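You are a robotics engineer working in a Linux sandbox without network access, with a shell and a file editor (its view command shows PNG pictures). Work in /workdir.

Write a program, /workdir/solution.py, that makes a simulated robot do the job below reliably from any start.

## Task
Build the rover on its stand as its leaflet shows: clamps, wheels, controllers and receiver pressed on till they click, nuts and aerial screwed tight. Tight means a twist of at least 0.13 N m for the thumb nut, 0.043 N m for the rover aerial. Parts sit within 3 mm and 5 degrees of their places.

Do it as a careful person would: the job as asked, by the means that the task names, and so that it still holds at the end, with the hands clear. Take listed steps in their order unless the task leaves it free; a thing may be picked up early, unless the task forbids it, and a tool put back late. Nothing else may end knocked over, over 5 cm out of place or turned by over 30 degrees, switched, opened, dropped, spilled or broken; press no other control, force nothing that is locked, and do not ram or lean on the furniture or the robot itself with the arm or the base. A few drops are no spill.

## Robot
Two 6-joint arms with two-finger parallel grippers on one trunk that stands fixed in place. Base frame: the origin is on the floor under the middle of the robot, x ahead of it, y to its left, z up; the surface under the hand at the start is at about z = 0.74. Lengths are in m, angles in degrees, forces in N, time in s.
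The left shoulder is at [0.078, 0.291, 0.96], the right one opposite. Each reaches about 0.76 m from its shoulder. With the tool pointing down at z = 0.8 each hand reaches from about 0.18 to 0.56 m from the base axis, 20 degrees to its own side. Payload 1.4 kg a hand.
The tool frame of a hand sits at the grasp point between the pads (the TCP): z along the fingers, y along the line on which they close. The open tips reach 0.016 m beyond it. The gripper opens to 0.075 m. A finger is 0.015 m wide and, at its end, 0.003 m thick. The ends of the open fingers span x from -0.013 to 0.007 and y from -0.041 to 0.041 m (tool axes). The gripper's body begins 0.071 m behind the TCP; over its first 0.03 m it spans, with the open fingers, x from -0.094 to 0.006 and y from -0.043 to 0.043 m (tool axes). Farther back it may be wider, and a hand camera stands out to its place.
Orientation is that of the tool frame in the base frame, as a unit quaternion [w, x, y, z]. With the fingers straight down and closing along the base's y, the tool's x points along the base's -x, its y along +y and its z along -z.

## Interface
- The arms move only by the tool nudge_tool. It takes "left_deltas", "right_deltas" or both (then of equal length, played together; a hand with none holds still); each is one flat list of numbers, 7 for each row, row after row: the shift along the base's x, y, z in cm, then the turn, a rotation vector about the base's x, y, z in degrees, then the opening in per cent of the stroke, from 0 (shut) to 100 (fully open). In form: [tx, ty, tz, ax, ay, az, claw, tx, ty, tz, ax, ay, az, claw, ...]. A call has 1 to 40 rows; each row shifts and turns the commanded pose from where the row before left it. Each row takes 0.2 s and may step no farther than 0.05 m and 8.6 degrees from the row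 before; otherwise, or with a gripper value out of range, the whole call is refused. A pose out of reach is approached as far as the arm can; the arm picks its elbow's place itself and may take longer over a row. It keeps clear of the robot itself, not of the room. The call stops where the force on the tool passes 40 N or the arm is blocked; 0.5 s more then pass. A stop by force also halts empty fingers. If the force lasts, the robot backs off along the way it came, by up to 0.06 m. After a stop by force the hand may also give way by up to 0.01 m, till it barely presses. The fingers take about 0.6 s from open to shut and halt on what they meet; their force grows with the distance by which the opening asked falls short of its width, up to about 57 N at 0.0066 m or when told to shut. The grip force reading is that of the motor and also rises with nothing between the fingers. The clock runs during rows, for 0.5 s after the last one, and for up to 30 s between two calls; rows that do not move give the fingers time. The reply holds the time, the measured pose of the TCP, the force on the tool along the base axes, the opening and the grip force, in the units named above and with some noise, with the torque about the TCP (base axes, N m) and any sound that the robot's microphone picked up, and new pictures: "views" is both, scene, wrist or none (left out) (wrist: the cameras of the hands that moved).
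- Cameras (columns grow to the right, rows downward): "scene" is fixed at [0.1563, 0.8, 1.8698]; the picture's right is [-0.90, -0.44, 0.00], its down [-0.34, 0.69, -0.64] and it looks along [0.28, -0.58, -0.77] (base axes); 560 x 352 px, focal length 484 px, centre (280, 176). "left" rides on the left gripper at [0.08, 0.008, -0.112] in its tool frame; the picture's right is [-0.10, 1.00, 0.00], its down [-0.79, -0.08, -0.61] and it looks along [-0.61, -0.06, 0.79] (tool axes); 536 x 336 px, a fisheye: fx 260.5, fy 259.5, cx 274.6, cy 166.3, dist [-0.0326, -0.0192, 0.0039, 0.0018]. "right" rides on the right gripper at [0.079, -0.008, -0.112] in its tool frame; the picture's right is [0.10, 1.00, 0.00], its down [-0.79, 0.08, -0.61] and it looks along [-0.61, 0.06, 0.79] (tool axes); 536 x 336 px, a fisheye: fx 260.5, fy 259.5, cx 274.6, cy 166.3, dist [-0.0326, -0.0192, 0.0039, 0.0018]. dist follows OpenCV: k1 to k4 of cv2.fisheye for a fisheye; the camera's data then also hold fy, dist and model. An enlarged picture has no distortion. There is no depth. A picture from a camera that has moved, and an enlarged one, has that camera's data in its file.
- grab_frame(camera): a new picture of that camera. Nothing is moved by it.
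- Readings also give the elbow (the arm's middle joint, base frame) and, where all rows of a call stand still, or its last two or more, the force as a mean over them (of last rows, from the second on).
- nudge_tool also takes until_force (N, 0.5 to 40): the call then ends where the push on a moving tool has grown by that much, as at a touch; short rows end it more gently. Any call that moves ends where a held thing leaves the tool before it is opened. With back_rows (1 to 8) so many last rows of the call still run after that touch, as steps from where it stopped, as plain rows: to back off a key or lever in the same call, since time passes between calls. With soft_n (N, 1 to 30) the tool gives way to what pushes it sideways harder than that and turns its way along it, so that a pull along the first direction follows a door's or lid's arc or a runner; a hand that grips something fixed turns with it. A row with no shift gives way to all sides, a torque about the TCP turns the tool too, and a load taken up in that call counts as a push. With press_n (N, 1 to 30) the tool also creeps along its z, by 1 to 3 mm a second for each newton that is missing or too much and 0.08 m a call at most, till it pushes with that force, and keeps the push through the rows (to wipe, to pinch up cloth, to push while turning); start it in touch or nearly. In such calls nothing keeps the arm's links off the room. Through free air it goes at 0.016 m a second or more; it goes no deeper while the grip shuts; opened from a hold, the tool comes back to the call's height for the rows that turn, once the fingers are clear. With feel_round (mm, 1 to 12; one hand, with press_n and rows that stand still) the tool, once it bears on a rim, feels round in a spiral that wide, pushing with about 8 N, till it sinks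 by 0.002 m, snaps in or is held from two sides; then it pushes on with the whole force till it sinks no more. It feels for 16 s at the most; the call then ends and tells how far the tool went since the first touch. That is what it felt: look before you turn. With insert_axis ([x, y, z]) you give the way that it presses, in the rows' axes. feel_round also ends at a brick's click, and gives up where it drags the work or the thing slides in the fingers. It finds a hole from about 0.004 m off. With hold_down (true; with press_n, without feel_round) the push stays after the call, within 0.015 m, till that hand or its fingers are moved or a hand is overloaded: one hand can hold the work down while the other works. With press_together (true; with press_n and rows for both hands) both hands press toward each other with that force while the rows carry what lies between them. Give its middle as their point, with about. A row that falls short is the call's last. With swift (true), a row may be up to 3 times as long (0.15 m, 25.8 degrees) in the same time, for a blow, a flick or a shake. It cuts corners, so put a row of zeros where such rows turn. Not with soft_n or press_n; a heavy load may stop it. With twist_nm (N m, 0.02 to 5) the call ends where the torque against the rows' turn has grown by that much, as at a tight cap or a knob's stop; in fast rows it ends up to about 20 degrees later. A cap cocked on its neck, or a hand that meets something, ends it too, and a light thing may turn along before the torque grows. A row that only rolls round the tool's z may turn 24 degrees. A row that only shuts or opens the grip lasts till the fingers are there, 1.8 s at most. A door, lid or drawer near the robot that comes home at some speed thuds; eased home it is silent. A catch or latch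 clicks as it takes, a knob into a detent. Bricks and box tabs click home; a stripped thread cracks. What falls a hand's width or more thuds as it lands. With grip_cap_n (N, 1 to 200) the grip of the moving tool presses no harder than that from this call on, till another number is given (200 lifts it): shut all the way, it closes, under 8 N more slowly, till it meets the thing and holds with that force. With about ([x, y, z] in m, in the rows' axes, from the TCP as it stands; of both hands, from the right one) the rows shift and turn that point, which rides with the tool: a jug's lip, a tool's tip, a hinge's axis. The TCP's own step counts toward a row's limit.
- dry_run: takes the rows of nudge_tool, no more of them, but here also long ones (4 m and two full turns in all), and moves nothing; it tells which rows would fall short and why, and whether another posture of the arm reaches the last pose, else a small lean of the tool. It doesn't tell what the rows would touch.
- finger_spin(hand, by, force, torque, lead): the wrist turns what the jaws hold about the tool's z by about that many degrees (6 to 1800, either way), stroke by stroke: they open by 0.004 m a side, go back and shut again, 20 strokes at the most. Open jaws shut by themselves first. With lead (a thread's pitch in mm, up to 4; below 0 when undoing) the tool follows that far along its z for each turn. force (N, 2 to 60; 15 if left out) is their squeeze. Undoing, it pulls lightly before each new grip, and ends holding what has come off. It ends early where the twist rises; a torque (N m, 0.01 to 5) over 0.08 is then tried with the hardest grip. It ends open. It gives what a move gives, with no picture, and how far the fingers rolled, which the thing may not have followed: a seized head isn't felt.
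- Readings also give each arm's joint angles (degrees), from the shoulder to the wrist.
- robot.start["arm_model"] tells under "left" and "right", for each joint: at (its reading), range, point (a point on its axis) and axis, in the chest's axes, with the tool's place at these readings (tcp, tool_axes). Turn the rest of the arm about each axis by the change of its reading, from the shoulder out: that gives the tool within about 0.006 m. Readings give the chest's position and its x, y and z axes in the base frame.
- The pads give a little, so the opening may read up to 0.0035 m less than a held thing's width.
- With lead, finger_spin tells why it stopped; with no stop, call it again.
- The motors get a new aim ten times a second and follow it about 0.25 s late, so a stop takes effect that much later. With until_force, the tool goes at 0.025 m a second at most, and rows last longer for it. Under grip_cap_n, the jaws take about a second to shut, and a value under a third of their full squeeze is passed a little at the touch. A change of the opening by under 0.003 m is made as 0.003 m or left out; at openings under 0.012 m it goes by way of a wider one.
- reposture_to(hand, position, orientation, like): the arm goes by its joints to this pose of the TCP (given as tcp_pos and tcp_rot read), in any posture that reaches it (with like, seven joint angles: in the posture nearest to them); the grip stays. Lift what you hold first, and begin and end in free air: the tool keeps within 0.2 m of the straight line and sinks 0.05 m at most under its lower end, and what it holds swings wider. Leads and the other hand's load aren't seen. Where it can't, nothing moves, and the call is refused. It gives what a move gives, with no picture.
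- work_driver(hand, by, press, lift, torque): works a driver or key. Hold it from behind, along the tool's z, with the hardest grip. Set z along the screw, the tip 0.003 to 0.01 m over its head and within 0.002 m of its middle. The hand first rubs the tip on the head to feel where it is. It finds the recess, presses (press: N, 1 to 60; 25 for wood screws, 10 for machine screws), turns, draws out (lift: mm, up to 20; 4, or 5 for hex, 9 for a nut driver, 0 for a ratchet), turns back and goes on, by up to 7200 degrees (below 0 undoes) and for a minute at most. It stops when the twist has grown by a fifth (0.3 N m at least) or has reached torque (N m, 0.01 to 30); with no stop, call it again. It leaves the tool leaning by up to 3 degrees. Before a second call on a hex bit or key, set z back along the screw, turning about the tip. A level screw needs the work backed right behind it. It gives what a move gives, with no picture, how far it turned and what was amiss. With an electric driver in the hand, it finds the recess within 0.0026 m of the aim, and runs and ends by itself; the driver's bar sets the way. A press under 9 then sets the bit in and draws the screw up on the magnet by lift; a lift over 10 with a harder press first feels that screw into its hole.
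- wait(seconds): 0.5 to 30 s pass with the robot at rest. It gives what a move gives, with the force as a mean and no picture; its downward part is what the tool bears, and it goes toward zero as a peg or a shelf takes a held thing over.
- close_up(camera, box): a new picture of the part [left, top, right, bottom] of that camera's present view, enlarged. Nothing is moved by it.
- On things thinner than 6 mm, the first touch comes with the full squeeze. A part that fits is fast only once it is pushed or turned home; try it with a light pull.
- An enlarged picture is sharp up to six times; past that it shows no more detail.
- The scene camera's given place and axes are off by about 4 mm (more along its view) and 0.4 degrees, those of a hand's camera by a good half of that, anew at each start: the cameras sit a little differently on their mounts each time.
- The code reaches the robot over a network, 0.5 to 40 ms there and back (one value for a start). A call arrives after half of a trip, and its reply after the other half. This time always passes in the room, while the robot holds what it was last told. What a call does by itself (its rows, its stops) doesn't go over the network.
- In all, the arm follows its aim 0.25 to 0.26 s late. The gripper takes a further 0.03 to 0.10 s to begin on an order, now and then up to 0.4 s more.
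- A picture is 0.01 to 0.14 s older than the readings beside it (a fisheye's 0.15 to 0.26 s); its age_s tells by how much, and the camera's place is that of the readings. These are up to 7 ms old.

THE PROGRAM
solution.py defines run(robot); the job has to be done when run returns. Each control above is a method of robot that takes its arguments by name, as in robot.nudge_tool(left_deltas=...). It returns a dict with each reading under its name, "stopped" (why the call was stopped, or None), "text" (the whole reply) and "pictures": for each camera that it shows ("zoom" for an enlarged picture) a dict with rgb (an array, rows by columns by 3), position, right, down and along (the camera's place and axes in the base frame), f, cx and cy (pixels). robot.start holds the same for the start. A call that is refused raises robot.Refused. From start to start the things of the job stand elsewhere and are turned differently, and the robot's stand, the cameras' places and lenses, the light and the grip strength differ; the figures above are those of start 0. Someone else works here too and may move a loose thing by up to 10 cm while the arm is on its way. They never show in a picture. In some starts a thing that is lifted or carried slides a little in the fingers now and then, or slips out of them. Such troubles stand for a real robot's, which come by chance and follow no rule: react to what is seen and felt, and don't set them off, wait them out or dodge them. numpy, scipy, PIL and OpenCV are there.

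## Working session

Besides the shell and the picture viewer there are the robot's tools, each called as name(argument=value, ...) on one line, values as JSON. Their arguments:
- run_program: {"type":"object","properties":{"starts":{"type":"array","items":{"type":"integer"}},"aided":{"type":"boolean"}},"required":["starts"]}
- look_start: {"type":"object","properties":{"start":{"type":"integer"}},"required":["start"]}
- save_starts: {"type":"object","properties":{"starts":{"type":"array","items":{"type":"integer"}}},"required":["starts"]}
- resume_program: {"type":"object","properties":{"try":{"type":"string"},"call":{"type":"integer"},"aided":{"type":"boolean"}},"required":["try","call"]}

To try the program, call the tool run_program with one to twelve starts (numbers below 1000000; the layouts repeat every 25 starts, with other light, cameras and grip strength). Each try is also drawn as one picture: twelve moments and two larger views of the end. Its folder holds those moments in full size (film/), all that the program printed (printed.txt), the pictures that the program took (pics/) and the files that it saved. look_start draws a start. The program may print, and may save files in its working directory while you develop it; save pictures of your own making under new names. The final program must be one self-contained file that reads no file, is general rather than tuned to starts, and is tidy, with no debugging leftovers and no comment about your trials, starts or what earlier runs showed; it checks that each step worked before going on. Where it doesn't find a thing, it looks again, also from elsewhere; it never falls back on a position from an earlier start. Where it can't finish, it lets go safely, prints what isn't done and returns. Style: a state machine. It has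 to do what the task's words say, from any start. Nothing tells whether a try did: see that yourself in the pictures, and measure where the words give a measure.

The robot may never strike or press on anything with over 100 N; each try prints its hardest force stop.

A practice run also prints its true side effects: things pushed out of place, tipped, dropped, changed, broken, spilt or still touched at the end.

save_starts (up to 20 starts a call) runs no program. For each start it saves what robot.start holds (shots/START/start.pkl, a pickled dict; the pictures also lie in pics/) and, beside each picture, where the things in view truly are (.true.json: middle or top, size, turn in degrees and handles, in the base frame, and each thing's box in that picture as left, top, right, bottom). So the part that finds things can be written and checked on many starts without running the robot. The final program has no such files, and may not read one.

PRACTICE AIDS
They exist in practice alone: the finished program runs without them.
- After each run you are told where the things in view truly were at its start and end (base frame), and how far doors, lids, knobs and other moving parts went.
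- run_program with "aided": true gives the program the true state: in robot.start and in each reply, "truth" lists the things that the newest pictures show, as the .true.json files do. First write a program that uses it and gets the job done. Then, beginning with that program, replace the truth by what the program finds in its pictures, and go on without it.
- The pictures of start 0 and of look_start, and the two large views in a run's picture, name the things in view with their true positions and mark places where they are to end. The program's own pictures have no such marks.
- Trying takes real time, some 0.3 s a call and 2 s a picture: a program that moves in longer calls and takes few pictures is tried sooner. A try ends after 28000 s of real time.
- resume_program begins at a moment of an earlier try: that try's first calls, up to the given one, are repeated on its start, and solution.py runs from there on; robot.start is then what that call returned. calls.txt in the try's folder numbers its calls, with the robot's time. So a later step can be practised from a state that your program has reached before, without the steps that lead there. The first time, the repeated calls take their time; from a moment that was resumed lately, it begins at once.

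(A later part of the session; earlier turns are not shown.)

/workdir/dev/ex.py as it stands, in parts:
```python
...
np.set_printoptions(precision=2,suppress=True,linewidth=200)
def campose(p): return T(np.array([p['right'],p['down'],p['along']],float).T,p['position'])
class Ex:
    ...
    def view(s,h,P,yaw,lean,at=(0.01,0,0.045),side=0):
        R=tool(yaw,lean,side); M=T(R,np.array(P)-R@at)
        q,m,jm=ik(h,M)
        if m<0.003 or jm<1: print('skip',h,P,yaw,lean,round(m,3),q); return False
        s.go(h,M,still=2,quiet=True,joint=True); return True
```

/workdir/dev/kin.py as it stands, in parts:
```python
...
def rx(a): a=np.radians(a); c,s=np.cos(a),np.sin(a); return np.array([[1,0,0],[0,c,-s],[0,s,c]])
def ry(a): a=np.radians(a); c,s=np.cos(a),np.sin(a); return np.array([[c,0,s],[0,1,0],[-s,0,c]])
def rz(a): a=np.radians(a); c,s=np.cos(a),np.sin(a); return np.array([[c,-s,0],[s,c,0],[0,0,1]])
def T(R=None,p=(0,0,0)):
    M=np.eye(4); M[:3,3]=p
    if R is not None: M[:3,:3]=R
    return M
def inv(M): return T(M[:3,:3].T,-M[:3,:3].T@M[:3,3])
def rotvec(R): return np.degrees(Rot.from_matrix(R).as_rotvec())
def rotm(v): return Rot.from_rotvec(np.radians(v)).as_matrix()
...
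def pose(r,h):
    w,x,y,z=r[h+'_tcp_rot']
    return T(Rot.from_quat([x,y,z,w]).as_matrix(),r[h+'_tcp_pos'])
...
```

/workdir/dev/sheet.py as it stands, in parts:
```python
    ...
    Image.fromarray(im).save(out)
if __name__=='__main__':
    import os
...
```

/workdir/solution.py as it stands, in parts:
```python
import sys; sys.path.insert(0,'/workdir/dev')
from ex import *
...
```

```bash
cd /workdir/dev && cat > vis.py <<'EOF'
import cv2
import numpy as np
from kin import *

class Solid:
    """A convex body between two matching polygons; made in mm, kept in m."""
    def __init__(self, lower, upper, paint, seen=True):
        lower, upper = np.array(lower, float) / 1000, np.array(upper, float) / 1000
        n = len(lower)
        i = np.arange(n); j = (i + 1) % n
        self.v = np.vstack([lower, upper])
        caps = [np.cross(p - p.mean(0), p[j] - p.mean(0)).sum(0) for p in (lower, upper)]
        normals = np.vstack([caps, np.cross(upper[j] - lower, upper - lower[j])])
        normals /= np.linalg.norm(normals, axis=1)[:, None]
        anchors = np.vstack([lower[0], upper[0], lower])
        normals *= np.sign(((anchors - self.v.mean(0)) * normals).sum(1))[:, None]
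        self.n, self.d = normals, (anchors * normals).sum(1)
        self.edges = np.vstack([np.c_[i, j, 0 * i, 2 + i], np.c_[n + i, n + j, 0 * i + 1, 2 + i], np.c_[j, n + j, 2 + i, 2 + j]])
        self.sharp = (normals[self.edges[:, 2]] * normals[self.edges[:, 3]]).sum(1) < 0.85
        self.paint, self.seen = paint, seen
        self.centre = self.v.mean(0)
        self.radius = np.linalg.norm(self.v - self.centre, axis=1).max()

def box(xs, ys, zs, paint, seen=True):
    ring = [(xs[0], ys[0]), (xs[1], ys[0]), (xs[1], ys[1]), (xs[0], ys[1])]
    return Solid([p + (zs[0],) for p in ring], [p + (zs[1],) for p in ring], paint, seen)

def rod(radii, zs, paint, at=(0, 0), sides=24, phase=0, seen=True):
    a = np.radians(phase) + np.arange(sides) * 2 * np.pi / sides
    return Solid(*[np.c_[at[0] + r * np.cos(a), at[1] + r * np.sin(a), 0 * a + z] for r, z in zip(np.broadcast_to(radii, 2), zs)], paint, seen)

def span(half, at=0): return (at - half, at + half)

def fence(x, y, inner, wall, zs, paint):
    (a, b), w = inner, wall
    return ([box(span(a + w, x), (y + s * b, y + s * (b + w)), zs, paint) for s in (-1, 1)]
            + [box((x + s * a, x + s * (a + w)), span(b + w, y), zs, paint) for s in (-1, 1)])

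def move(M, p): return p @ M[:3, :3].T + M[:3, 3]

def cast(bodies, rays):
    """First hit of camera rays (z = 1) on [(solids, pose in camera)]: depth, normal and paint."""
    depth = np.full(len(rays), 9.0); normal = np.zeros((len(rays), 3)); paint = np.full(len(rays), '', 'U8')
    unit = rays / np.linalg.norm(rays, axis=1)[:, None]
    for solids, M in bodies:
        eye = inv(M)[:3, 3]; local = rays @ M[:3, :3]
        for s in solids:
            c = move(M, s.centre)
            near = np.nonzero(c @ c - (unit @ c) ** 2 < s.radius ** 2)[0]
            if not len(near): continue
            slope = local[near] @ s.n.T
            t = (s.d - s.n @ eye) / np.where(np.abs(slope) < 1e-12, 1e-12, slope)
            enter = np.where(slope < 0, t, -np.inf)
            face, t0 = enter.argmax(1), enter.max(1)
            hit = (t0 < np.where(slope >= 0, t, np.inf).min(1)) & (t0 > 0) & (t0 < depth[near] - 1e-6)
            k = near[hit]
            depth[k], normal[k], paint[k] = t0[hit], s.n[face[hit]] @ M[:3, :3].T, s.paint
    return depth, normal, paint

class View:
    def __init__(self, pic):
        self.rgb = np.asarray(pic['rgb'])
        self.f, self.c = pic['f'], np.array([pic['cx'], pic['cy']])
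        u, _, w = np.linalg.svd(np.array([pic['right'], pic['down'], pic['along']], float).T)
        self.pose = T(u @ w, pic['position'])
        self.size = np.array(self.rgb.shape[1::-1])
        self.tone = np.sqrt(cv2.GaussianBlur(self.rgb.astype(np.float32), (0, 0), 0.8) + 4)
    def pixel(self, p): return self.f * p[..., :2] / np.maximum(p[..., 2:], 1e-3) + self.c
    def ray(self, uv):
        xy = (np.asarray(uv, float) - self.c) / self.f
        return np.concatenate([xy, np.ones_like(xy[..., :1])], -1)
    def sample(self, image, uv):
        flat = uv.reshape(len(uv), -1, 2).astype(np.float32)
        return cv2.remap(image, flat, None, cv2.INTER_LINEAR, borderMode=cv2.BORDER_REPLICATE).reshape(uv.shape[:-1] + (-1,))

def outline(view, solids, M, others=(), spacing=7.0, tags=False):
    """Visible edge points of a model (own frame), their normals in the picture and the paints on both sides."""
    eye = inv(M)[:3, 3]
    A, B, ids = [], [], []
    for k, s in enumerate(solids):
        if s.seen:
            front = s.n @ eye > s.d
            f0, f1 = front[s.edges[:, 2]], front[s.edges[:, 3]]
            e = s.edges[(f0 != f1) | (f0 & s.sharp)]
            A.append(s.v[e[:, 0]]); B.append(s.v[e[:, 1]]); ids.append(np.c_[np.full(len(e), k), e[:, :2]])
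    A, B, ids = np.vstack(A), np.vstack(B), np.vstack(ids)
    along = view.pixel(move(M, B)) - view.pixel(move(M, A))
    length = np.clip(np.linalg.norm(along, axis=1), 1e-6, 2000)
    ends = np.cumsum(length); marks = np.arange(spacing / 2, ends[-1], spacing)
    e = np.searchsorted(ends, marks); t = 1 - (ends[e] - marks) / length[e]
    pts = A[e] + t[:, None] * (B - A)[e]
    normal = along[e, ::-1] * (1, -1) / np.linalg.norm(along[e], axis=1)[:, None]
    p = move(M, pts); uv = view.pixel(p)
    ok = (uv > 4).all(1) & (uv < view.size - 5).all(1) & (p[:, 2] > 0.02)
    pts, normal, p, uv, e, t = pts[ok], normal[ok], p[ok], uv[ok], e[ok], t[ok]
    depth, facing, paint = (a.reshape((3, len(pts)) + a.shape[1:]) for a in cast([(solids, M), *others], view.ray(np.vstack([uv, uv - normal, uv + normal]))))
    px = p[:, 2] / view.f
    differ = (np.abs(depth[1] - depth[2]) > 12 * px) | ((facing[1] * facing[2]).sum(1) < 0.85) | (paint[1] != paint[2])
    ok = (depth[0] > p[:, 2] - 2e-4) & differ & (paint[1] != 'finger') & (paint[2] != 'finger')
    out = pts[ok], normal[ok], paint[1:, ok].T
    return out + ((ids[e[ok]], t[ok]),) if tags else out

def find_edges(view, uv, normal, reach):
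    """Offset along each normal to the likeliest edge within reach (px), and how strong it is."""
    r = int(np.ceil(reach)) + 2
    steps = np.arange(-r, r + 1.0)
    grid = uv[:, None, None] + normal[:, None, None] * steps[:, None, None] + (normal[:, ::-1] * (1, -1))[:, None, None] * np.arange(-3, 3.1, 1.5)[:, None]
    profile = view.sample(view.tone, grid).mean(2)
    g = np.linalg.norm(profile[:, 2:] - profile[:, :-2], axis=2)
    peak = (g[:, 1:-1] >= g[:, :-2]) & (g[:, 1:-1] >= g[:, 2:])
    k = (peak * np.minimum(g[:, 1:-1], 1.5) * np.exp(-steps[2:-2] ** 2 / reach ** 2)).argmax(1)
    i = np.arange(len(uv)); a, b, c = g[i, k], g[i, k + 1], g[i, k + 2]
    return steps[k + 2] + np.clip(0.5 * (a - c) / np.minimum(a - 2 * b + c, -1e-6), -1, 1), b * peak[i, k]

def draw(view, bodies, others=(), scale=2, gamma=0.6):
    im = cv2.resize((255 * (view.rgb / 255.) ** gamma).astype(np.uint8), None, fx=scale, fy=scale, interpolation=cv2.INTER_CUBIC)
    for i, (solids, M) in enumerate(bodies):
        pts = outline(view, solids, M, [b for j, b in enumerate(bodies) if j != i] + list(others), 5.0)[0]
        for u in (view.pixel(move(M, pts)) + 0.5) * scale - 0.5:
            cv2.circle(im, (int(u[0] * 16), int(u[1] * 16)), 10, [(0, 255, 0), (255, 0, 255), (0, 255, 255)][i % 3], -1, cv2.LINE_AA, 4)
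    return np.ascontiguousarray(im[::-1, ::-1]) if im.shape[0] == im.shape[1] else im
EOF
cat > meas.py <<'EOF'
from ex import *
from vis import *
def D(x): return T(rotm(x[:3]),np.array(x[3:])/1000)
def shift_search(v,solids,M,R=60,others=()):
    pts,n,_=outline(v,solids,M,others,6); uv=v.pixel(move(M,pts))
    t=cv2.GaussianBlur(v.tone,(0,0),1.5); gx=cv2.Sobel(t,-1,1,0)/4; gy=cv2.Sobel(t,-1,0,1)/4
    maps=[np.minimum(np.linalg.norm(gx*np.cos(a)+gy*np.sin(a),axis=2),0.7)-np.minimum(np.linalg.norm(gy*np.cos(a)-gx*np.sin(a),axis=2),0.7) for a in np.arange(8)*np.pi/8]
    maps=np.pad(np.array(maps),((0,0),(R+1,R+1),(R+1,R+1)))
    k=np.round(np.arctan2(n[:,1],n[:,0])/np.pi*8).astype(int)%8; S=0
    for (a,b),kk in zip(np.round(uv).astype(int),k): S=S+maps[kk,b+1:b+2*R+2,a+1:a+2*R+2]
    j,i=np.unravel_index(S.argmax(),S.shape)
    return np.array([i-R,j-R]),S.max()/len(uv)
def coarse(v,solids,M,R=60,yaws=(0,),tilts=((0,0),),scales=(1,),others=()):
    best=None
    for y in yaws:
      for tl in tilts:
       for sc in scales:
        M2=M@T(rz(y)@rx(tl[0])@ry(tl[1])); M2[:3,3]*=sc
        d,s=shift_search(v,solids,M2,R,others)
        if best is None or s>best[0]:
            M2[:2,3]+=d*M2[2,3]/v.f; best=(s,M2)
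    return best[1]
def joint_fit(model,par,free,views,Ms,reaches=(8,6,4,3,3,2,2,2),group=None,rot_prior=10,par_prior=1.0,others=None):
    par=dict(par); p0=dict(par); Ms=[m.copy() for m in Ms]; group=group or list(range(len(views))); G=max(group)+1; nf=len(free)
    for reach in reaches:
        sol=model(par); alt=[model({**par,k:par[k]+0.01}) for k in free]
        H=np.zeros((nf+6*G,)*2); b=np.zeros(nf+6*G); stats=[]
        for vi,(v,M,g) in enumerate(zip(views,Ms,group)):
            pts,n,_,(ids,t)=outline(v,sol,M,others[vi] if others else (),5,True); uv=v.pixel(move(M,pts))
            off,st=find_edges(v,uv,n,reach)
            w=np.clip(st/0.6,0,1)**2/(1+(off/(reach/3))**2)**2
            J=np.zeros((len(pts),nf+6*G))
            for k,a in enumerate(alt):
                P=np.array([a[i].v[j]*(1-tt)+a[i].v[l]*tt for (i,j,l),tt in zip(ids,t)])
                J[:,k]=((v.pixel(move(M,P))-uv)*n).sum(1)/0.01
            for k in range(6):
                J[:,nf+6*g+k]=((v.pixel(move(M@D(np.eye(6)[k]*0.01),pts))-uv)*n).sum(1)/0.01
            H+=J.T@(J*w[:,None])*0.3; b+=J.T@(w*off)*0.3; stats.append((len(pts),round(float(np.mean((abs(off)<1.2)&(st>0.25))),2)))
        for k,f in enumerate(free): H[k,k]+=1/par_prior**2; b[k]+=(p0[f]-par[f])/par_prior**2
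        H[nf:,nf:]+=np.diag([1/rot_prior**2]*3+[1/100]*3)[np.ix_(np.arange(6*G)%6,np.arange(6*G)%6)]*np.eye(6*G)
        x=np.linalg.solve(H,b)
        for k,f in enumerate(free): par[f]+=x[k]
        Ms=[M@D(x[nf+6*g:nf+6*g+6]) for M,g in zip(Ms,group)]
    sd=np.sqrt(np.diag(np.linalg.inv(H)))
    print(' '.join('%s=%.2f(%.2f)'%(f,par[f],sd[k]) for k,f in enumerate(free))); print(stats)
    return par,Ms
def load(n):
    p=pickle.load(open(n+'.pkl','rb')); v=View(p); v.p=p; return v
def montage(ims,cols,out='/tmp/a.png',size=None):
    if size: ims=[cv2.resize(i,None,fx=size/max(i.shape[:2]),fy=size/max(i.shape[:2]),interpolation=cv2.INTER_AREA) for i in ims]
    h=max(i.shape[0] for i in ims); w=max(i.shape[1] for i in ims); rows=(len(ims)+cols-1)//cols; im=np.zeros((rows*h,cols*w,3),np.uint8)
    for k,a in enumerate(ims): im[k//cols*h:k//cols*h+a.shape[0],k%cols*w:k%cols*w+a.shape[1]]=a
    Image.fromarray(im).save(out)
EOF
cat > /tmp/m1.py <<'EOF'
import sys; sys.path.insert(0,'/workdir/dev')
from meas import *
os.chdir('/workdir/runs/005_start7')
def chassis(p):
    g=type('P',(),p); S=[box(span(g.L),span(g.W),(-g.th,0),'dark')]
    S+=fence(0,0,(g.tx,g.ty),g.tw,(0,g.tz),'dark')
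    for s in (-1,1):
        ys=(s*g.Wi,s*g.W)
        S+=[box(span(g.mx-g.nw),ys,(0,g.hw),'dark')]
        for e in (-1,1):
            S+=[box((e*(g.mx+g.nw),e*g.L),ys,(0,g.hw),'dark'),box(span(g.nw,e*g.mx),ys,(0,g.nz),'dark')]
            for k in (-1,1): S+=[box((e*g.mx+k*g.ci,e*g.mx+k*g.co),(s*g.cy,s*g.Wi),(0,g.cz),'dark')]
        S+=[box(span(g.sx,s*g.mx),(k*g.siy,k*g.sy),(0,g.sz),'dark') for k in (-1,1)]+[box((s*g.mx+k*g.six,s*g.mx+k*g.sx),span(g.sy),(0,g.sz),'dark') for k in (-1,1)]
        S+=[rod(g.pr,(0,g.pz),'brass',(s*g.px,0),6,30),rod(g.sr,(g.pz,g.stz-1.5),'steel',(s*g.px,0)),rod((g.sr,g.sr-1),(g.stz-1.5,g.stz),'steel',(s*g.px,0))]
    S+=[box((-g.bx,-g.L),span(g.by),(g.b0,g.bz),'orange')]
    return S
par=dict(L=90,W=52.3,Wi=49.5,th=3,tx=35.9,ty=18.4,tw=2,tz=5,mx=62.5,nw=5,hw=15,nz=5,ci=10.5,co=12.5,cy=7,cz=7,sx=10,sy=5.8,siy=3.3,six=7.5,sz=18,pr=4.6,pz=30,px=44,sr=2.5,stz=44,bx=94,by=52,b0=0,bz=10)
C=T(rz(1.3),(0.49995,-0.18256,0.76348))
E={'ch4':[-5.87,-1.95,0.45,-2.18,-3.41,5.98],'ch2':[7.3,-8.2,-0.17,-6.03,-8.04,-9.44],'ch5':[-5.47,1.69,3.35,3.68,-2.91,5.32],'ch1':[-2.11,-6.96,1.19,3.06,-0.5,-4.7]}
views=[];Ms=[];grp=[]
for gi,k in enumerate(E):
    for suf in 'anf':
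        v=load(k+'_'+suf); t=v.p['tool']; views.append(v); Ms.append(inv(t@D(E[k])@inv(t)@v.pose)@C); grp.append(gi)
free=[k for k in par if k not in('L',)]
par,Ms=joint_fit(chassis,par,[],views,Ms,(6,4,3),grp)
par,Ms=joint_fit(chassis,par,free,views,Ms,(8,8,6,6,5,4,3,3,2,2),grp,par_prior=2)
pickle.dump((par,Ms),open('/tmp/ch.pkl','wb'))
montage([draw(views[i],[(chassis(par),Ms[i])]) for i in (1,5,7,10)],2,size=800)
EOF
python3 /tmp/m1.py
```

```text
[(1700, 0.58), (2036, 0.45), (1364, 0.38), (1524, 0.51), (1931, 0.32), (771, 0.42), (1418, 0.52), (1585, 0.37), (1147, 0.43), (1511, 0.58), (2173, 0.44), (1364, 0.34)]
W=52.78(0.03) Wi=49.93(0.03) th=2.87(0.13) tx=36.13(0.04) ty=18.41(0.04) tw=2.31(0.04) tz=5.34(0.06) mx=62.86(0.03) nw=4.75(0.08) hw=15.83(0.06) nz=5.04(0.11) ci=10.85(0.02) co=12.75(0.02) cy=6.65(0.06) cz=7.67(0.05) sx=9.73(0.04) sy=6.22(0.03) siy=3.13(0.05) six=7.76(0.09) sz=19.18(0.08) pr=4.16(0.04) pz=30.93(0.22) px=44.22(0.05) sr=2.52(0.04) stz=44.41(0.13) bx=93.74(0.04) by=52.63(0.15) b0=0.00(0.14) bz=6.53(0.13)
[(1719, 0.71), (2043, 0.73), (1379, 0.51), (1548, 0.67), (2047, 0.72), (773, 0.48), (1446, 0.75), (1616, 0.76), (1163, 0.67), (1495, 0.65), (2165, 0.6), (1370, 0.54)]
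```

View /tmp/a.png

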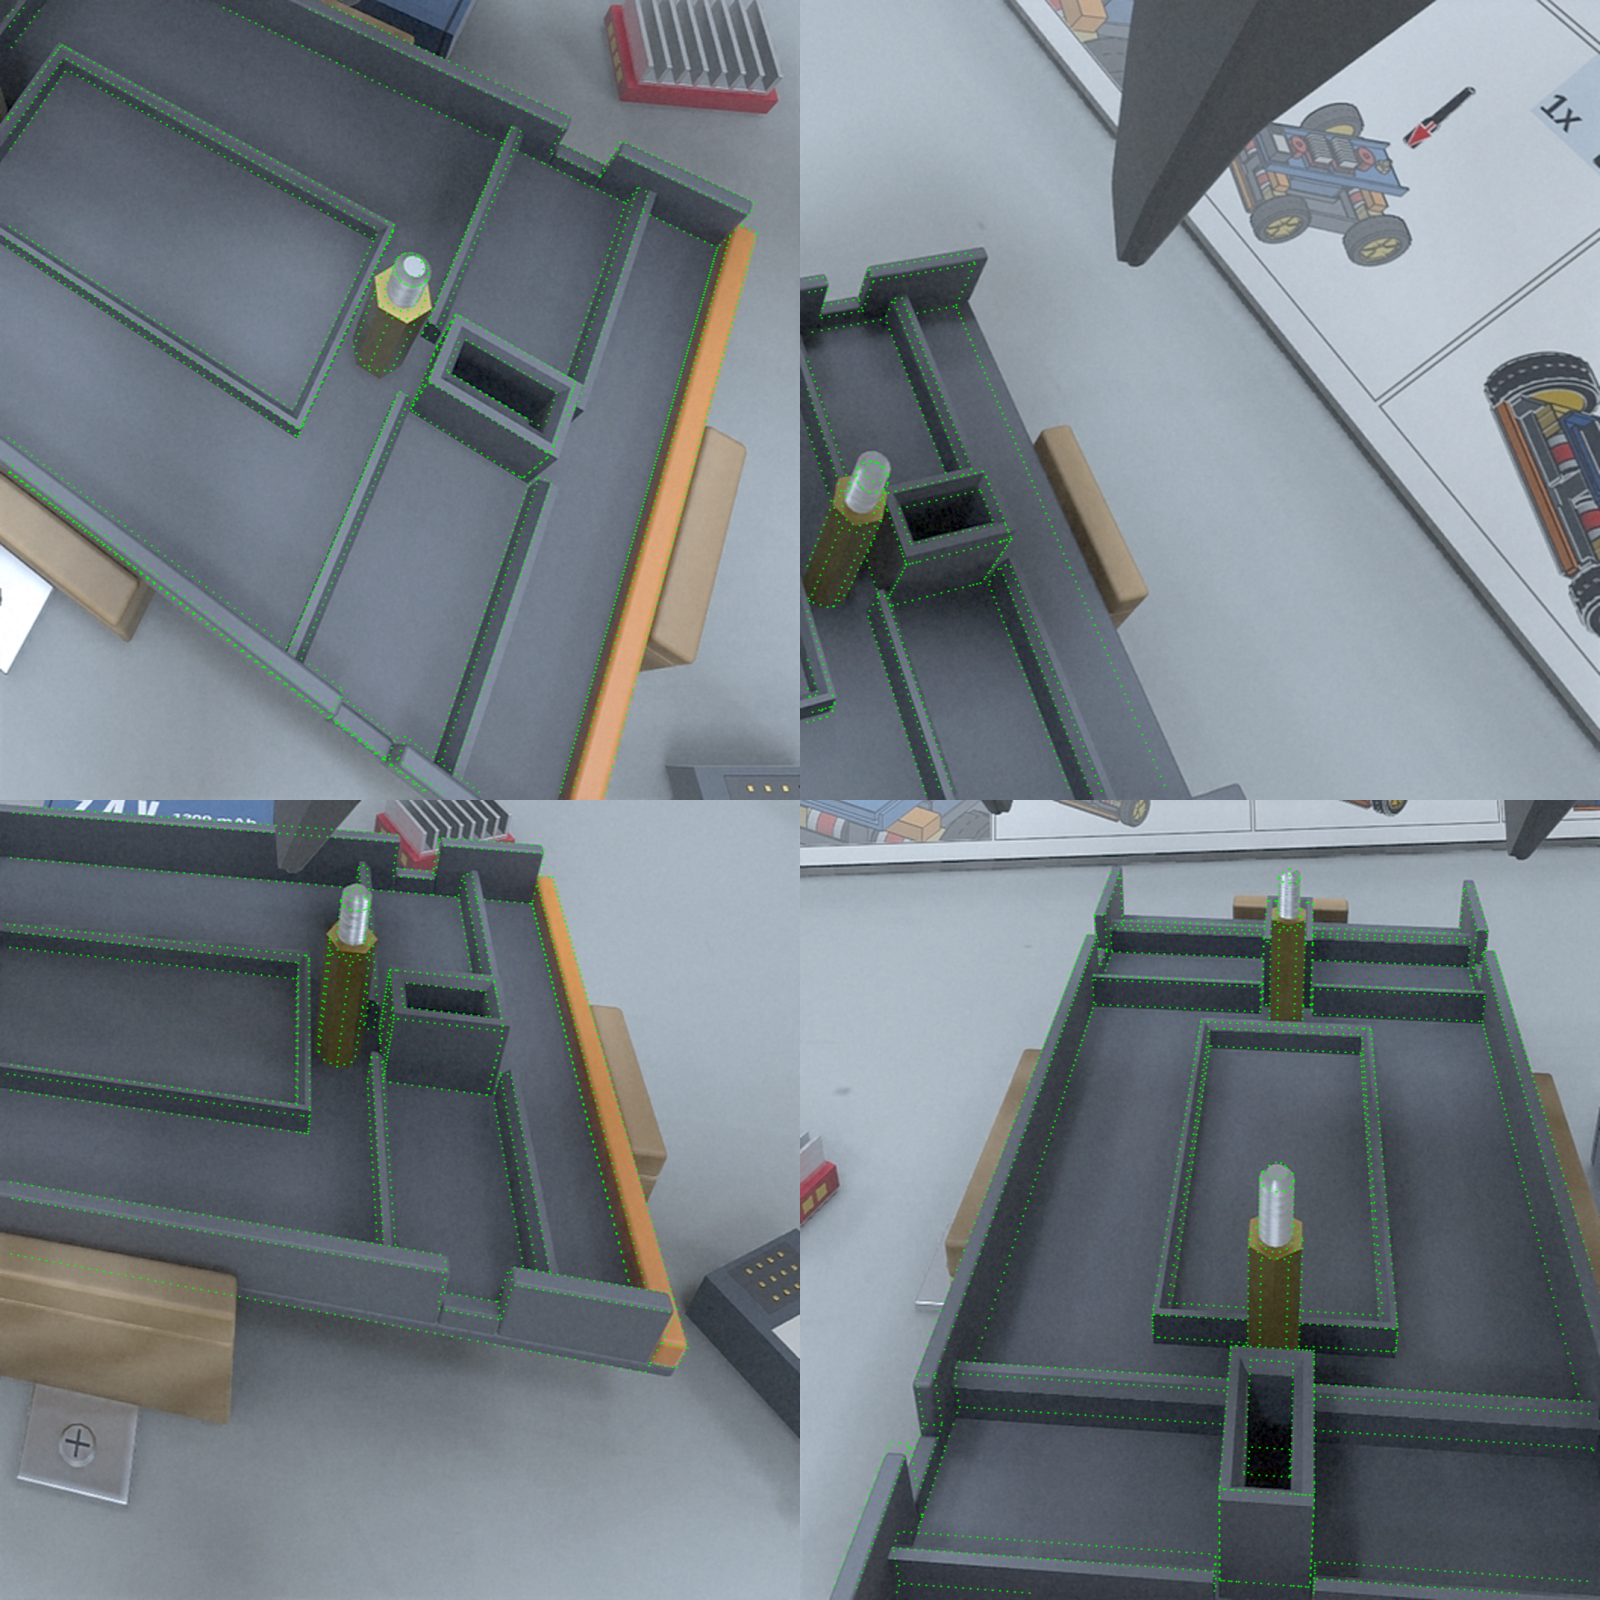

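```bash
cd /workdir/dev; cat > m_ch.py <<'EOF'
from meas import *
def chassis(p):
    g=type('P',(),p); S=[box(span(g.L0),span(g.W),(-g.th,0),'dark')]
    S+=fence(0,0,(g.tx,g.ty),g.tw,(0,g.tz),'dark')
    for s in (-1,1):
        ys=(s*g.Wi,s*g.W)
        S+=[box(span(g.nx-g.nw),ys,(0,g.hw),'dark')]
        for e in (-1,1):
            S+=[box((e*(g.nx+g.nw),e*g.L),ys,(0,g.hw),'dark'),box(span(g.nw,e*g.nx),ys,(0,g.nz),'dark')]
            for k in (-1,1): S+=[box((e*g.cx+k*g.ci,e*g.cx+k*g.co),(s*g.cy,s*g.Wi),(0,g.cz),'dark')]
        S+=[box(span(g.sx,s*g.mx),(k*g.siy,k*g.sy),(0,g.sz),'dark') for k in (-1,1)]+[box((s*g.mx+k*g.six,s*g.mx+k*g.sx),span(g.sy),(0,g.sz),'dark') for k in (-1,1)]
        S+=[rod(g.pr,(0,g.pz),'brass',(s*g.px,0),6,0),rod(g.sr,(g.pz,g.stz-1.5),'steel',(s*g.px,0)),rod((g.sr,g.sr-1),(g.stz-1.5,g.stz),'steel',(s*g.px,0))]
        S+=[box(span(g.wx),(s*g.wy0,s*g.wy1),(-g.H,g.wz),'wood'),box((s*g.ex0,s*g.ex1),span(g.ey),(-g.H,g.wz),'wood')]
    S+=[box((-g.bx,-g.bx0),span(g.by),(0,g.bz),'orange')]
    return S
if __name__=='__main__':
    os.chdir('/workdir/runs/005_start7')
    par,Ms=pickle.load(open('/tmp/ch.pkl','rb'))
    par.update(L0=94,nx=63.5,cx=63.7,ci=11.3,co=13.3,mx=63.5,bx0=90,tw=2,tx=36.3,ty=18.6,wx=25,wy0=53.2,wy1=61,wz=2,H=30,ex0=94.5,ex1=102,ey=15,hw=15,cz=7,tz=5,sx=10.3); par.pop('b0')
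    views=[load(k+'_'+s) for k in ('ch4','ch2','ch5','ch1') for s in 'anf']; grp=[i//3 for i in range(12)]
    free=[k for k in par if k not in('L0',)]
    par,Ms=joint_fit(chassis,par,free,views,Ms,(9,8,6,6,5,4,4,3,3,3,2,2,2),grp,par_prior=2)
    pickle.dump((par,Ms),open('/workdir/dev/ch.pkl','wb'))
    montage([draw(views[i],[(chassis(par),Ms[i])]) for i in (1,3,7,10)],2,size=700)
    for v,M in list(zip(views,Ms))[::3]:
        C=v.pose@M; print(C[:3,3]*1000,rotvec(C[:3,:3]))
EOF
python3 m_ch.py
```

```text
L=90.01(0.10) W=53.31(0.04) Wi=50.45(0.04) th=2.70(0.12) tx=36.38(0.04) ty=18.39(0.03) tw=2.26(0.03) tz=5.51(0.06) mx=63.56(0.04) nw=4.69(0.05) hw=15.96(0.05) nz=5.12(0.10) ci=10.68(0.02) co=13.31(0.03) cy=6.70(0.06) cz=7.13(0.05) sx=10.28(0.03) sy=6.18(0.02) siy=3.02(0.07) six=7.64(0.12) sz=20.84(0.07) pr=4.65(0.03) pz=34.04(0.10) px=44.59(0.04) sr=2.58(0.03) stz=45.94(0.13) bx=94.17(0.08) by=53.11(0.15) bz=6.54(0.14) nx=63.60(0.06) cx=63.63(0.04) bx0=90.45(0.07) wx=26.55(0.07) wy0=53.95(0.06) wy1=61.34(0.06) wz=4.80(0.12) H=33.27(0.25) ex0=94.41(0.11) ex1=100.81(0.10) ey=17.29(0.09)
[(1866, 0.84), (2117, 0.84), (1459, 0.8), (1667, 0.59), (2057, 0.81), (838, 0.75), (1582, 0.79), (1704, 0.84), (1270, 0.83), (1564, 0.74), (2162, 0.73), (1404, 0.72)]
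[ 490.76 -180.98  770.56] [-1.25  6.69  1.7 ]
[ 470.57 -194.06  758.43] [-3.64 10.61  1.75]
[ 493.21 -190.15  771.77] [-2.59  6.71  1.66]
[ 492.64 -186.29  756.68] [-2.56  6.26  1.48]
```

View /tmp/a.png

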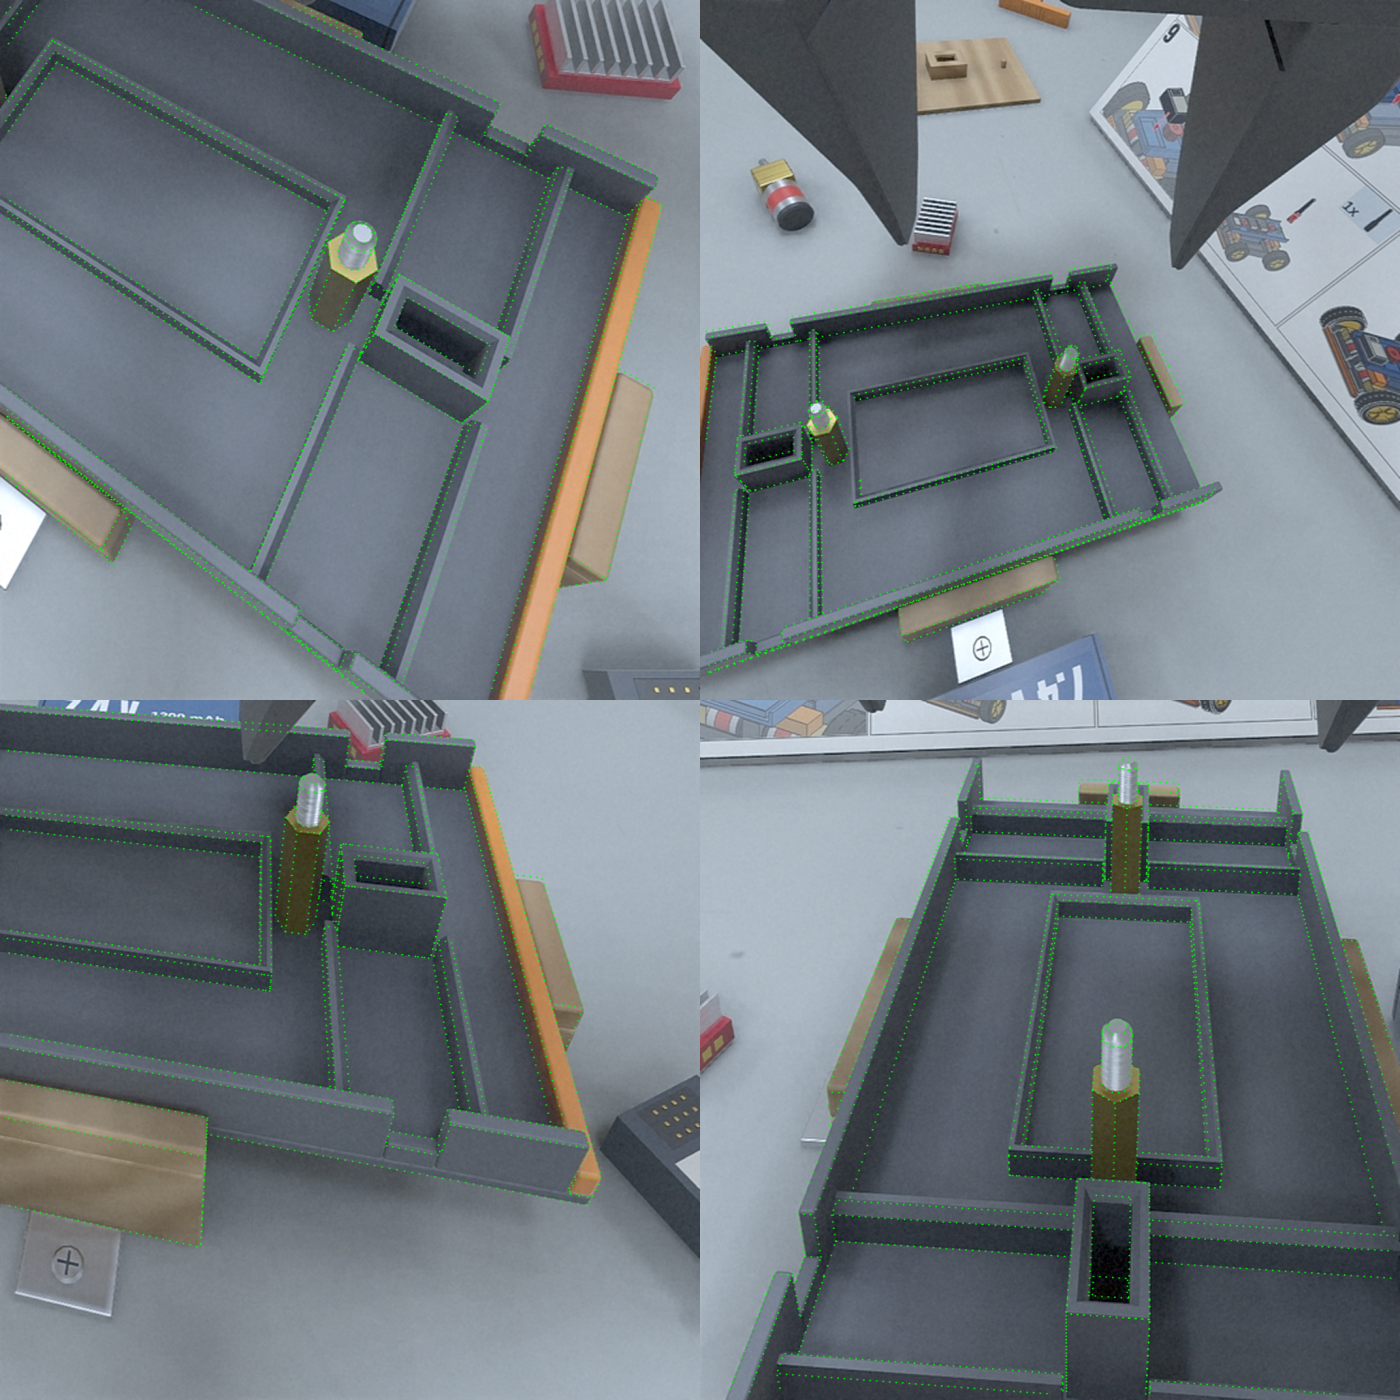

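```bash
cd /workdir/dev; cat > /tmp/m2.py <<'EOF'
import sys; sys.path.insert(0,'/workdir/dev')
from m_ch import *
import json
print({(t['name'],tuple(t['size'])) for s in range(12) for t in json.load(open(f'/workdir/shots/{s}/pics/000_scene.true.json'))['things']})
def loadp(n):
    p=json.load(open(n+'.json')); p['rgb']=np.array(Image.open(n+'.png').convert('RGB')); v=View(p); v.p=p; return v
par,Ms=pickle.load(open('/workdir/dev/ch.pkl','rb')); S=chassis(par)
v=loadp('/workdir/runs/003_start0/pics/006_zoom')
M=coarse(v,S,inv(v.pose)@T(None,(0.6,-0.08,0.773)),60,yaws=range(-6,7,2))
_,(M,)=joint_fit(chassis,par,[],[v],[M],(5,4,3,3,2,2,2,2,2,2,2,2),rot_prior=0.1)
C=v.pose@M; print(C[:3,3]*1000,rotvec(C[:3,:3]))
os.chdir('/workdir/runs/006_start7')
def deck(p):
    g=type('P',(),p); S=[box(span(g.L),span(g.W),(0,g.th),'blue')]
    S+=[box(span(g.L),(s*g.Wi,s*g.W),(g.th,g.hw),'blue') for s in (-1,1)]
    for x in (g.c1,g.c2): S+=fence(x,0,(g.ca,g.cb),g.w,(g.th,g.hf),'blue')
    S+=fence(g.rx,0,(g.ra,g.rb),g.w,(g.th,g.hf),'blue')
    S+=[rod(g.hr,(0.01,g.th+0.01),'hole',(x,0)) for x in (g.h1,g.h2)]
    S+=[rod(g.ar,(g.th,g.az),'brass',(g.ax,0),6,g.ph*10),rod(g.sr,(g.az,g.sz),'steel',(g.ax,0))]
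    return S
par=dict(L=88,W=26,Wi=23.5,th=3,hw=9,c1=16,c2=-16,ca=11.5,cb=16,w=2,hf=6,rx=-72,ra=11.5,rb=18,hr=3,h1=44,h2=-44,ar=5.7,az=8,ax=70,ph=0,sr=2.2,sz=15)
views=[load('deck%d%s'%(i,s)) for i in range(3) for s in ('','_n','_f')]; Ms=[]
for i in range(3):
    v=views[3*i]
    M=coarse(v,deck(par),inv(v.pose)@T(rz(16),(0.481,-0.652,0.74)),90,yaws=range(-6,7,3),tilts=[(a,b) for a in (-6,0,6) for b in (-6,0,6)],scales=(0.94,1,1.06))
    _,(M,)=joint_fit(deck,par,[],[v],[M],(8,6,5,4,3,3)); Ms+=[M]*3
par,Ms=joint_fit(deck,par,[k for k in par if k!='L'],views,Ms,(12,10,8,8,6,6,5,4,4,3,3,3,2,2,2),[i//3 for i in range(9)],par_prior=2)
montage([draw(views[i],[(deck(par),Ms[i])]) for i in (0,3,4,5,7,8)],3,size=536)
pickle.dump((par,Ms),open('/workdir/dev/deck.pkl','wb'))
EOF
python3 /tmp/m2.py
```

```text
{('rover battery', (0.035, 0.07, 0.019)), ('thumb nut', (0.02, 0.02, 0.013)), ('gear motor', (0.02, 0.02, 0.057)), ('rover wheel', (0.055, 0.055, 0.02)), ('rover deck', (0.052, 0.176, 0.015)), ('motor controller', (0.031, 0.022, 0.017)), ('motor clamp', (0.076, 0.016, 0.021))}

[(1620, 0.82)]
[610.28 -89.64 740.35] [ 0.44 -0.13  0.01]

[(861, 0.38)]

[(919, 0.41)]

[(1034, 0.39)]
W=25.98(0.08) Wi=23.27(0.08) th=1.95(0.15) hw=5.91(0.15) c1=16.08(0.17) c2=-16.39(0.14) ca=11.51(0.05) cb=15.91(0.07) w=2.07(0.07) hf=3.72(0.15) rx=-72.22(0.09) ra=11.80(0.06) rb=18.82(0.09) hr=3.03(0.12) h1=44.07(0.24) h2=-44.07(0.25) ar=4.60(0.16) az=5.51(0.33) ax=69.92(0.25) ph=0.42(0.49) sr=1.81(0.15) sz=13.47(0.33)
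[(782, 0.57), (1145, 0.43), (737, 0.47), (823, 0.44), (909, 0.38), (1102, 0.25), (958, 0.4), (1402, 0.33), (1462, 0.24)]
```

View /tmp/a.png

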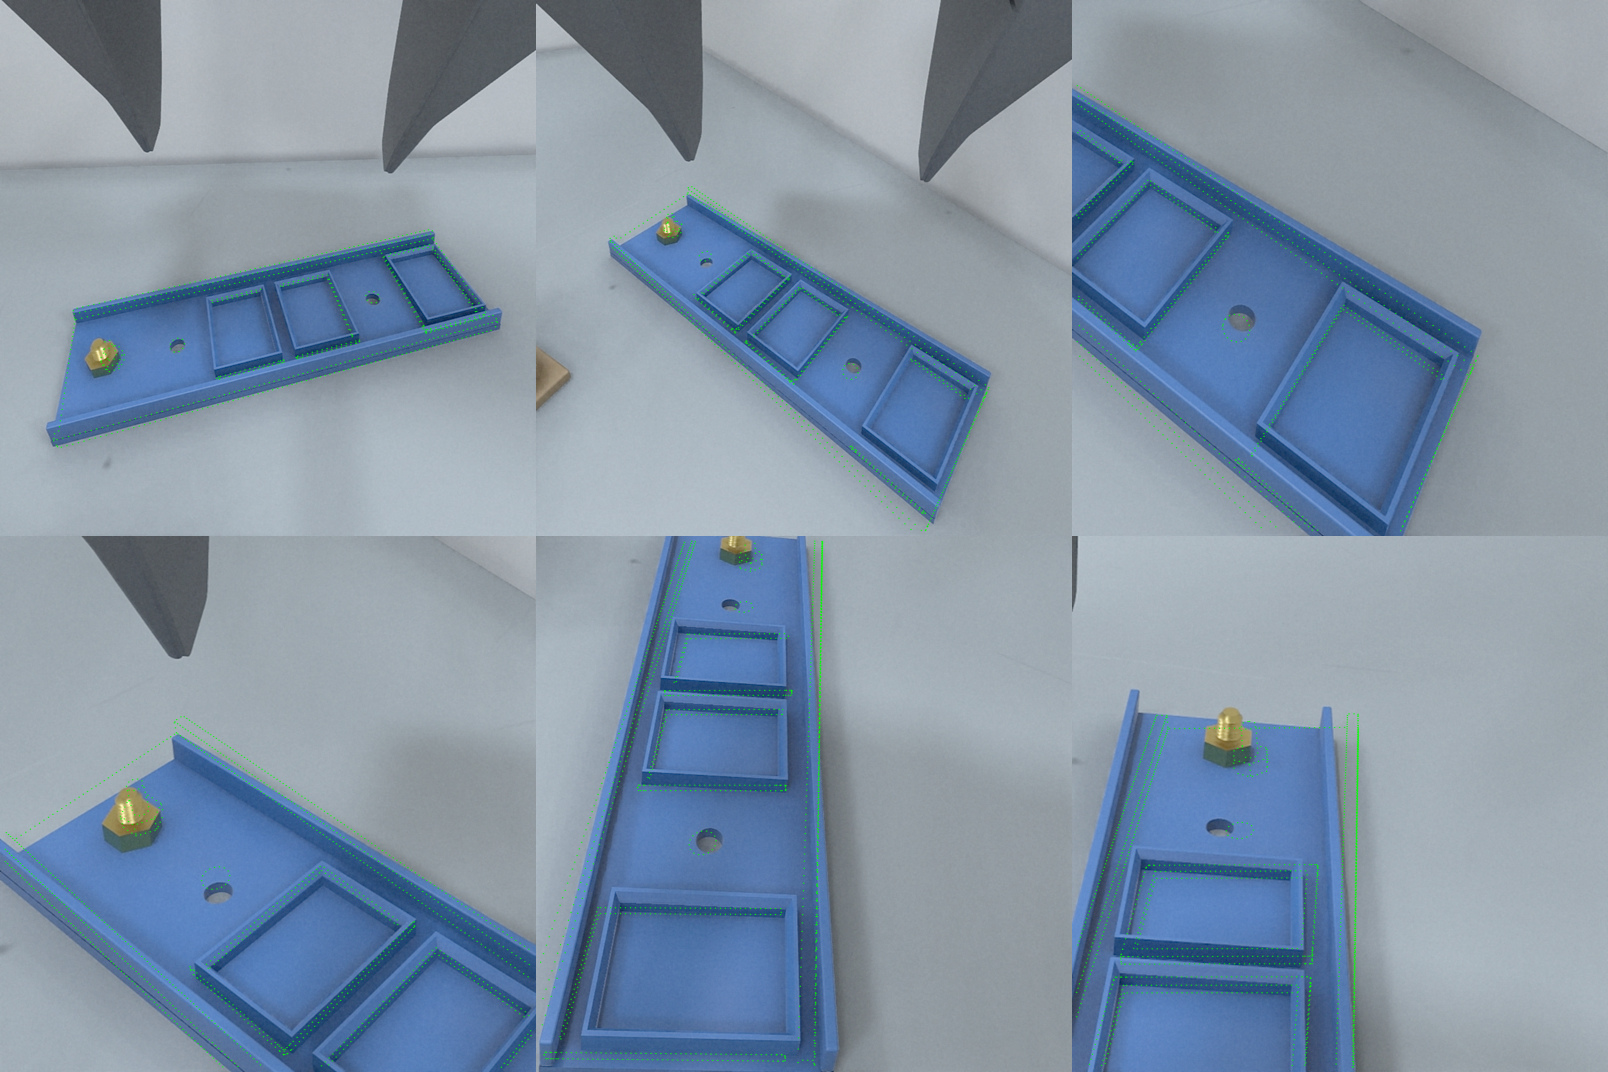

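```bash
cd /workdir/dev; cat >> meas.py <<'EOF'
from scipy.optimize import least_squares
def manual(par,free,obs,Ms):
    """obs: (view, group, expr, u, v) with flipped pixel coordinates"""
    def res(x):
        p={**par,**dict(zip(free,x))}; r=[(x[i]-par[k])*0.1 for i,k in enumerate(free)]
        for v,g,ex,a,b in obs:
            M=Ms[g]@D(x[len(free)+6*g:][:6]); r+=list(v.pixel(move(M,np.array(eval(ex,{},p))/1000))-(535-a%536,535-b%536))
        return np.r_[r,x[len(free):]*0.02]
    s=least_squares(res,np.r_[[par[k] for k in free],np.zeros(6*len(Ms))]); print('rms',np.sqrt(np.mean(s.fun**2)),dict(zip(free,np.round(s.x,1).tolist())))
    return {**par,**dict(zip(free,s.x))},[M@D(s.x[len(free)+6*g:][:6]) for g,M in enumerate(Ms)]
def auto(model,par,fixed,names,W,yaws=range(-9,10,3),R=130,pp=1.5):
    views=[load(n) for n in names]; Ms=[]
    for v in views:
        t=v.p['tool']; best=None
        M=inv(t@T(t[:3,:3].T@ry(-5)@t[:3,:3])@inv(t)@v.pose)@W
        M=coarse(v,model(par),M,R,yaws=yaws,tilts=[(a,b) for a in (-5,0,5) for b in (-5,0,5)],scales=(0.93,1,1.07))
        _,(M,)=joint_fit(model,par,[],[v],[M],(14,12,10,8,6,5),rot_prior=2,quiet=True); Ms.append(M)
    par,Ms=joint_fit(model,par,[k for k in par if k not in fixed],views,Ms,(16,14,12,10,8,8,6,6,5,4,4,3,3,3,2,2,2),par_prior=pp,rot_prior=2)
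    return par,[draw(v,[(model(par),M)]) for v,M in zip(views,Ms)]
EOF
sed -i 's/others=None):/others=None,quiet=False):/; s/^    print(.*for k,f in enumerate(free))); print(stats)/    if not quiet: print(" ".join("%s=%.2f"%(f,par[f]) for k,f in enumerate(free)),[s[1] for s in stats])/' meas.py
cat > /tmp/m3.py <<'EOF'
import sys; sys.path.insert(0,'/workdir/dev')
from meas import *
os.chdir('/workdir/runs/006_start7')
exec(open('/tmp/m2.py').read().split("os.chdir('/workdir/runs/006_start7')")[1].split('views=')[0])
views=[load('deck%d%s'%(i,s)) for i in range(3) for s in ('','_n','_f')]
Ms=[inv(views[3*i].pose)@T(rz(16),(0.481,-0.652,0.74)) for i in range(3)]
print([ (M[:3,3], views[3*i].pixel(move(M,np.array([.07,0,0])))) for i,M in enumerate(Ms)])
o=[(0,'L,-W,hw',74,310),(0,'L,W,hw',47,424),(0,'-L,-W,hw',433,233),(0,'-L,W,hw',500,310),(0,'h1,0,th',177,346),(0,'h2,0,th',372,299),(0,'ax,0,sz',101,341),
(3,'L,-W,hw',689,195),(3,'L,W,hw',610,241),(3,'-L,-W,hw',990,371),(3,'-L,W,hw',935,503),(3,'h1,0,th',706,262),(3,'h2,0,th',853,365),(3,'ax,0,sz',667,220),
(7,'h1,0,th',730,605),(7,'h2,0,th',709,841),(7,'rx+ra+w,rb+w,hf',612,888),(7,'rx+ra+w,-rb-w,hf',797,896),(7,'rx-ra-w,-rb-w,hf',799,1039),(7,'rx-ra-w,rb+w,hf',583,1030),
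(7,'c2+ca+w,cb+w,hf',661,692),(7,'c2+ca+w,-cb-w,hf',786,699),(7,'c2-ca-w,-cb-w,hf',787,774),(7,'c2-ca-w,cb+w,hf',643,771),(7,'c1+ca+w,cb+w,hf',674,621),(7,'c1+ca+w,-cb-w,hf',786,627),(7,'c1-ca-w,-cb-w,hf',787,682),(7,'c1-ca-w,cb+w,hf',661,678),(7,'-L,W,hw',540,1040),(7,'-L,-W,hw',836,1050),
(8,'L,W,hw',1130,690),(8,'L,-W,hw',1332,708),(8,'h1,0,th',1220,827),(8,'ax,0,sz',1231,711)]
par['hf']=6.5
par,Ms=manual(par,'hw h1 h2 ax sz rx ra rb c1 c2 ca cb'.split(),[(views[i],i//3,e,a,b) for i,e,a,b in o],Ms)
Ms=[Ms[i//3] for i in range(9)]
par,Ms=joint_fit(deck,par,[k for k in par if k!='L'],views,Ms,(6,6,5,4,4,3,3,3,2,2,2),[i//3 for i in range(9)],par_prior=2)
ims=[draw(views[i],[(deck(par),Ms[i])]) for i in (4,5,8)]
def G(p): return type('P',(),p)
def motor(p):
    g=G(p); return [box(span(g.a),span(g.a),(g.g0,g.g1),'brass'),rod(g.r,(g.b0+1,g.b1),'black'),rod((g.r-1,g.r),(g.b0,g.b0+1),'black'),rod(g.r,(g.b1,g.r0),'steel'),rod(g.r,(g.r0,g.r1),'red'),rod(g.r,(g.r1,g.g0),'steel'),rod(g.cr,(g.g1,g.c1),'brass'),rod(g.sr,(g.c1,g.tip-1.5),'steel'),rod((g.sr,g.sr-1),(g.tip-1.5,g.tip),'steel')]
p,i=auto(motor,dict(a=10,g0=-2,g1=14,r=9.8,b0=-28.5,b1=-25,r0=-20,r1=-9,cr=3.5,c1=18,sr=2.4,tip=28.5),['a','b0'],['motor0','motor1','motor2'],T(rz(2)@rx(90),(0.454,-0.349,0.75)),yaws=(0,)); ims+=i
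def clamp(p):
    g=G(p); return [box(span(g.L),span(g.w),(0,g.h),'orange'),box(span(g.a),span(g.b),(-g.d+g.c,0),'orange'),Solid([(x*(g.a-g.e),y*(g.b-g.e),-g.d) for x,y in ((1,1),(1,-1),(-1,-1),(-1,1))],[(x*g.a,y*g.b,-g.d+g.c) for x,y in ((1,1),(1,-1),(-1,-1),(-1,1))],'orange')]
for sg in (1,):
    p,i=auto(clamp,dict(L=38,w=8,h=7,a=3,b=7,d=14,c=1.5,e=1),['L'],['clamp0','clamp1','clamp2'],T(rz(-75)@rx(90*sg),(0.351,-0.39,0.748))@T(None,(0,0,0.0035)),yaws=(0,)); ims+=i
montage(ims,3,size=500)
EOF
python3 /tmp/m3.py
```

```text
[(array([ 0.  , -0.08,  0.21]), array([424.15, 241.52])), (array([ 0.  , -0.07,  0.21]), array([365.76, 335.09])), (array([ 0.  , -0.08,  0.21]), array([269.44, 352.66]))]
rms 0.8839063832453935 {'hw': 9.8, 'h1': 43.9, 'h2': -43.9, 'ax': 72.7, 'sz': 15.5, 'rx': -71.5, 'ra': 11.2, 'rb': 17.6, 'c1': 17.1, 'c2': -14.6, 'ca': 10.9, 'cb': 16.0}
W=26.08 Wi=23.77 th=3.00 hw=9.45 c1=15.92 c2=-15.08 ca=10.92 cb=15.87 w=2.16 hf=7.37 rx=-71.37 ra=10.89 rb=17.41 hr=3.00 h1=43.55 h2=-43.54 ar=6.49 az=8.20 ax=72.84 ph=0.01 sr=2.50 sz=14.72 [0.52, 0.57, 0.59, 0.82, 0.69, 0.68, 0.72, 0.77, 0.76]
g0=-3.14 g1=13.32 r=10.15 b1=-24.60 r0=-19.47 r1=-9.34 cr=3.56 c1=18.84 sr=2.54 tip=29.54 [0.84, 0.78, 0.79]
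w=7.82 h=8.41 a=2.99 b=7.20 d=11.91 c=1.03 e=1.23 [0.81, 0.97, 0.93]
```

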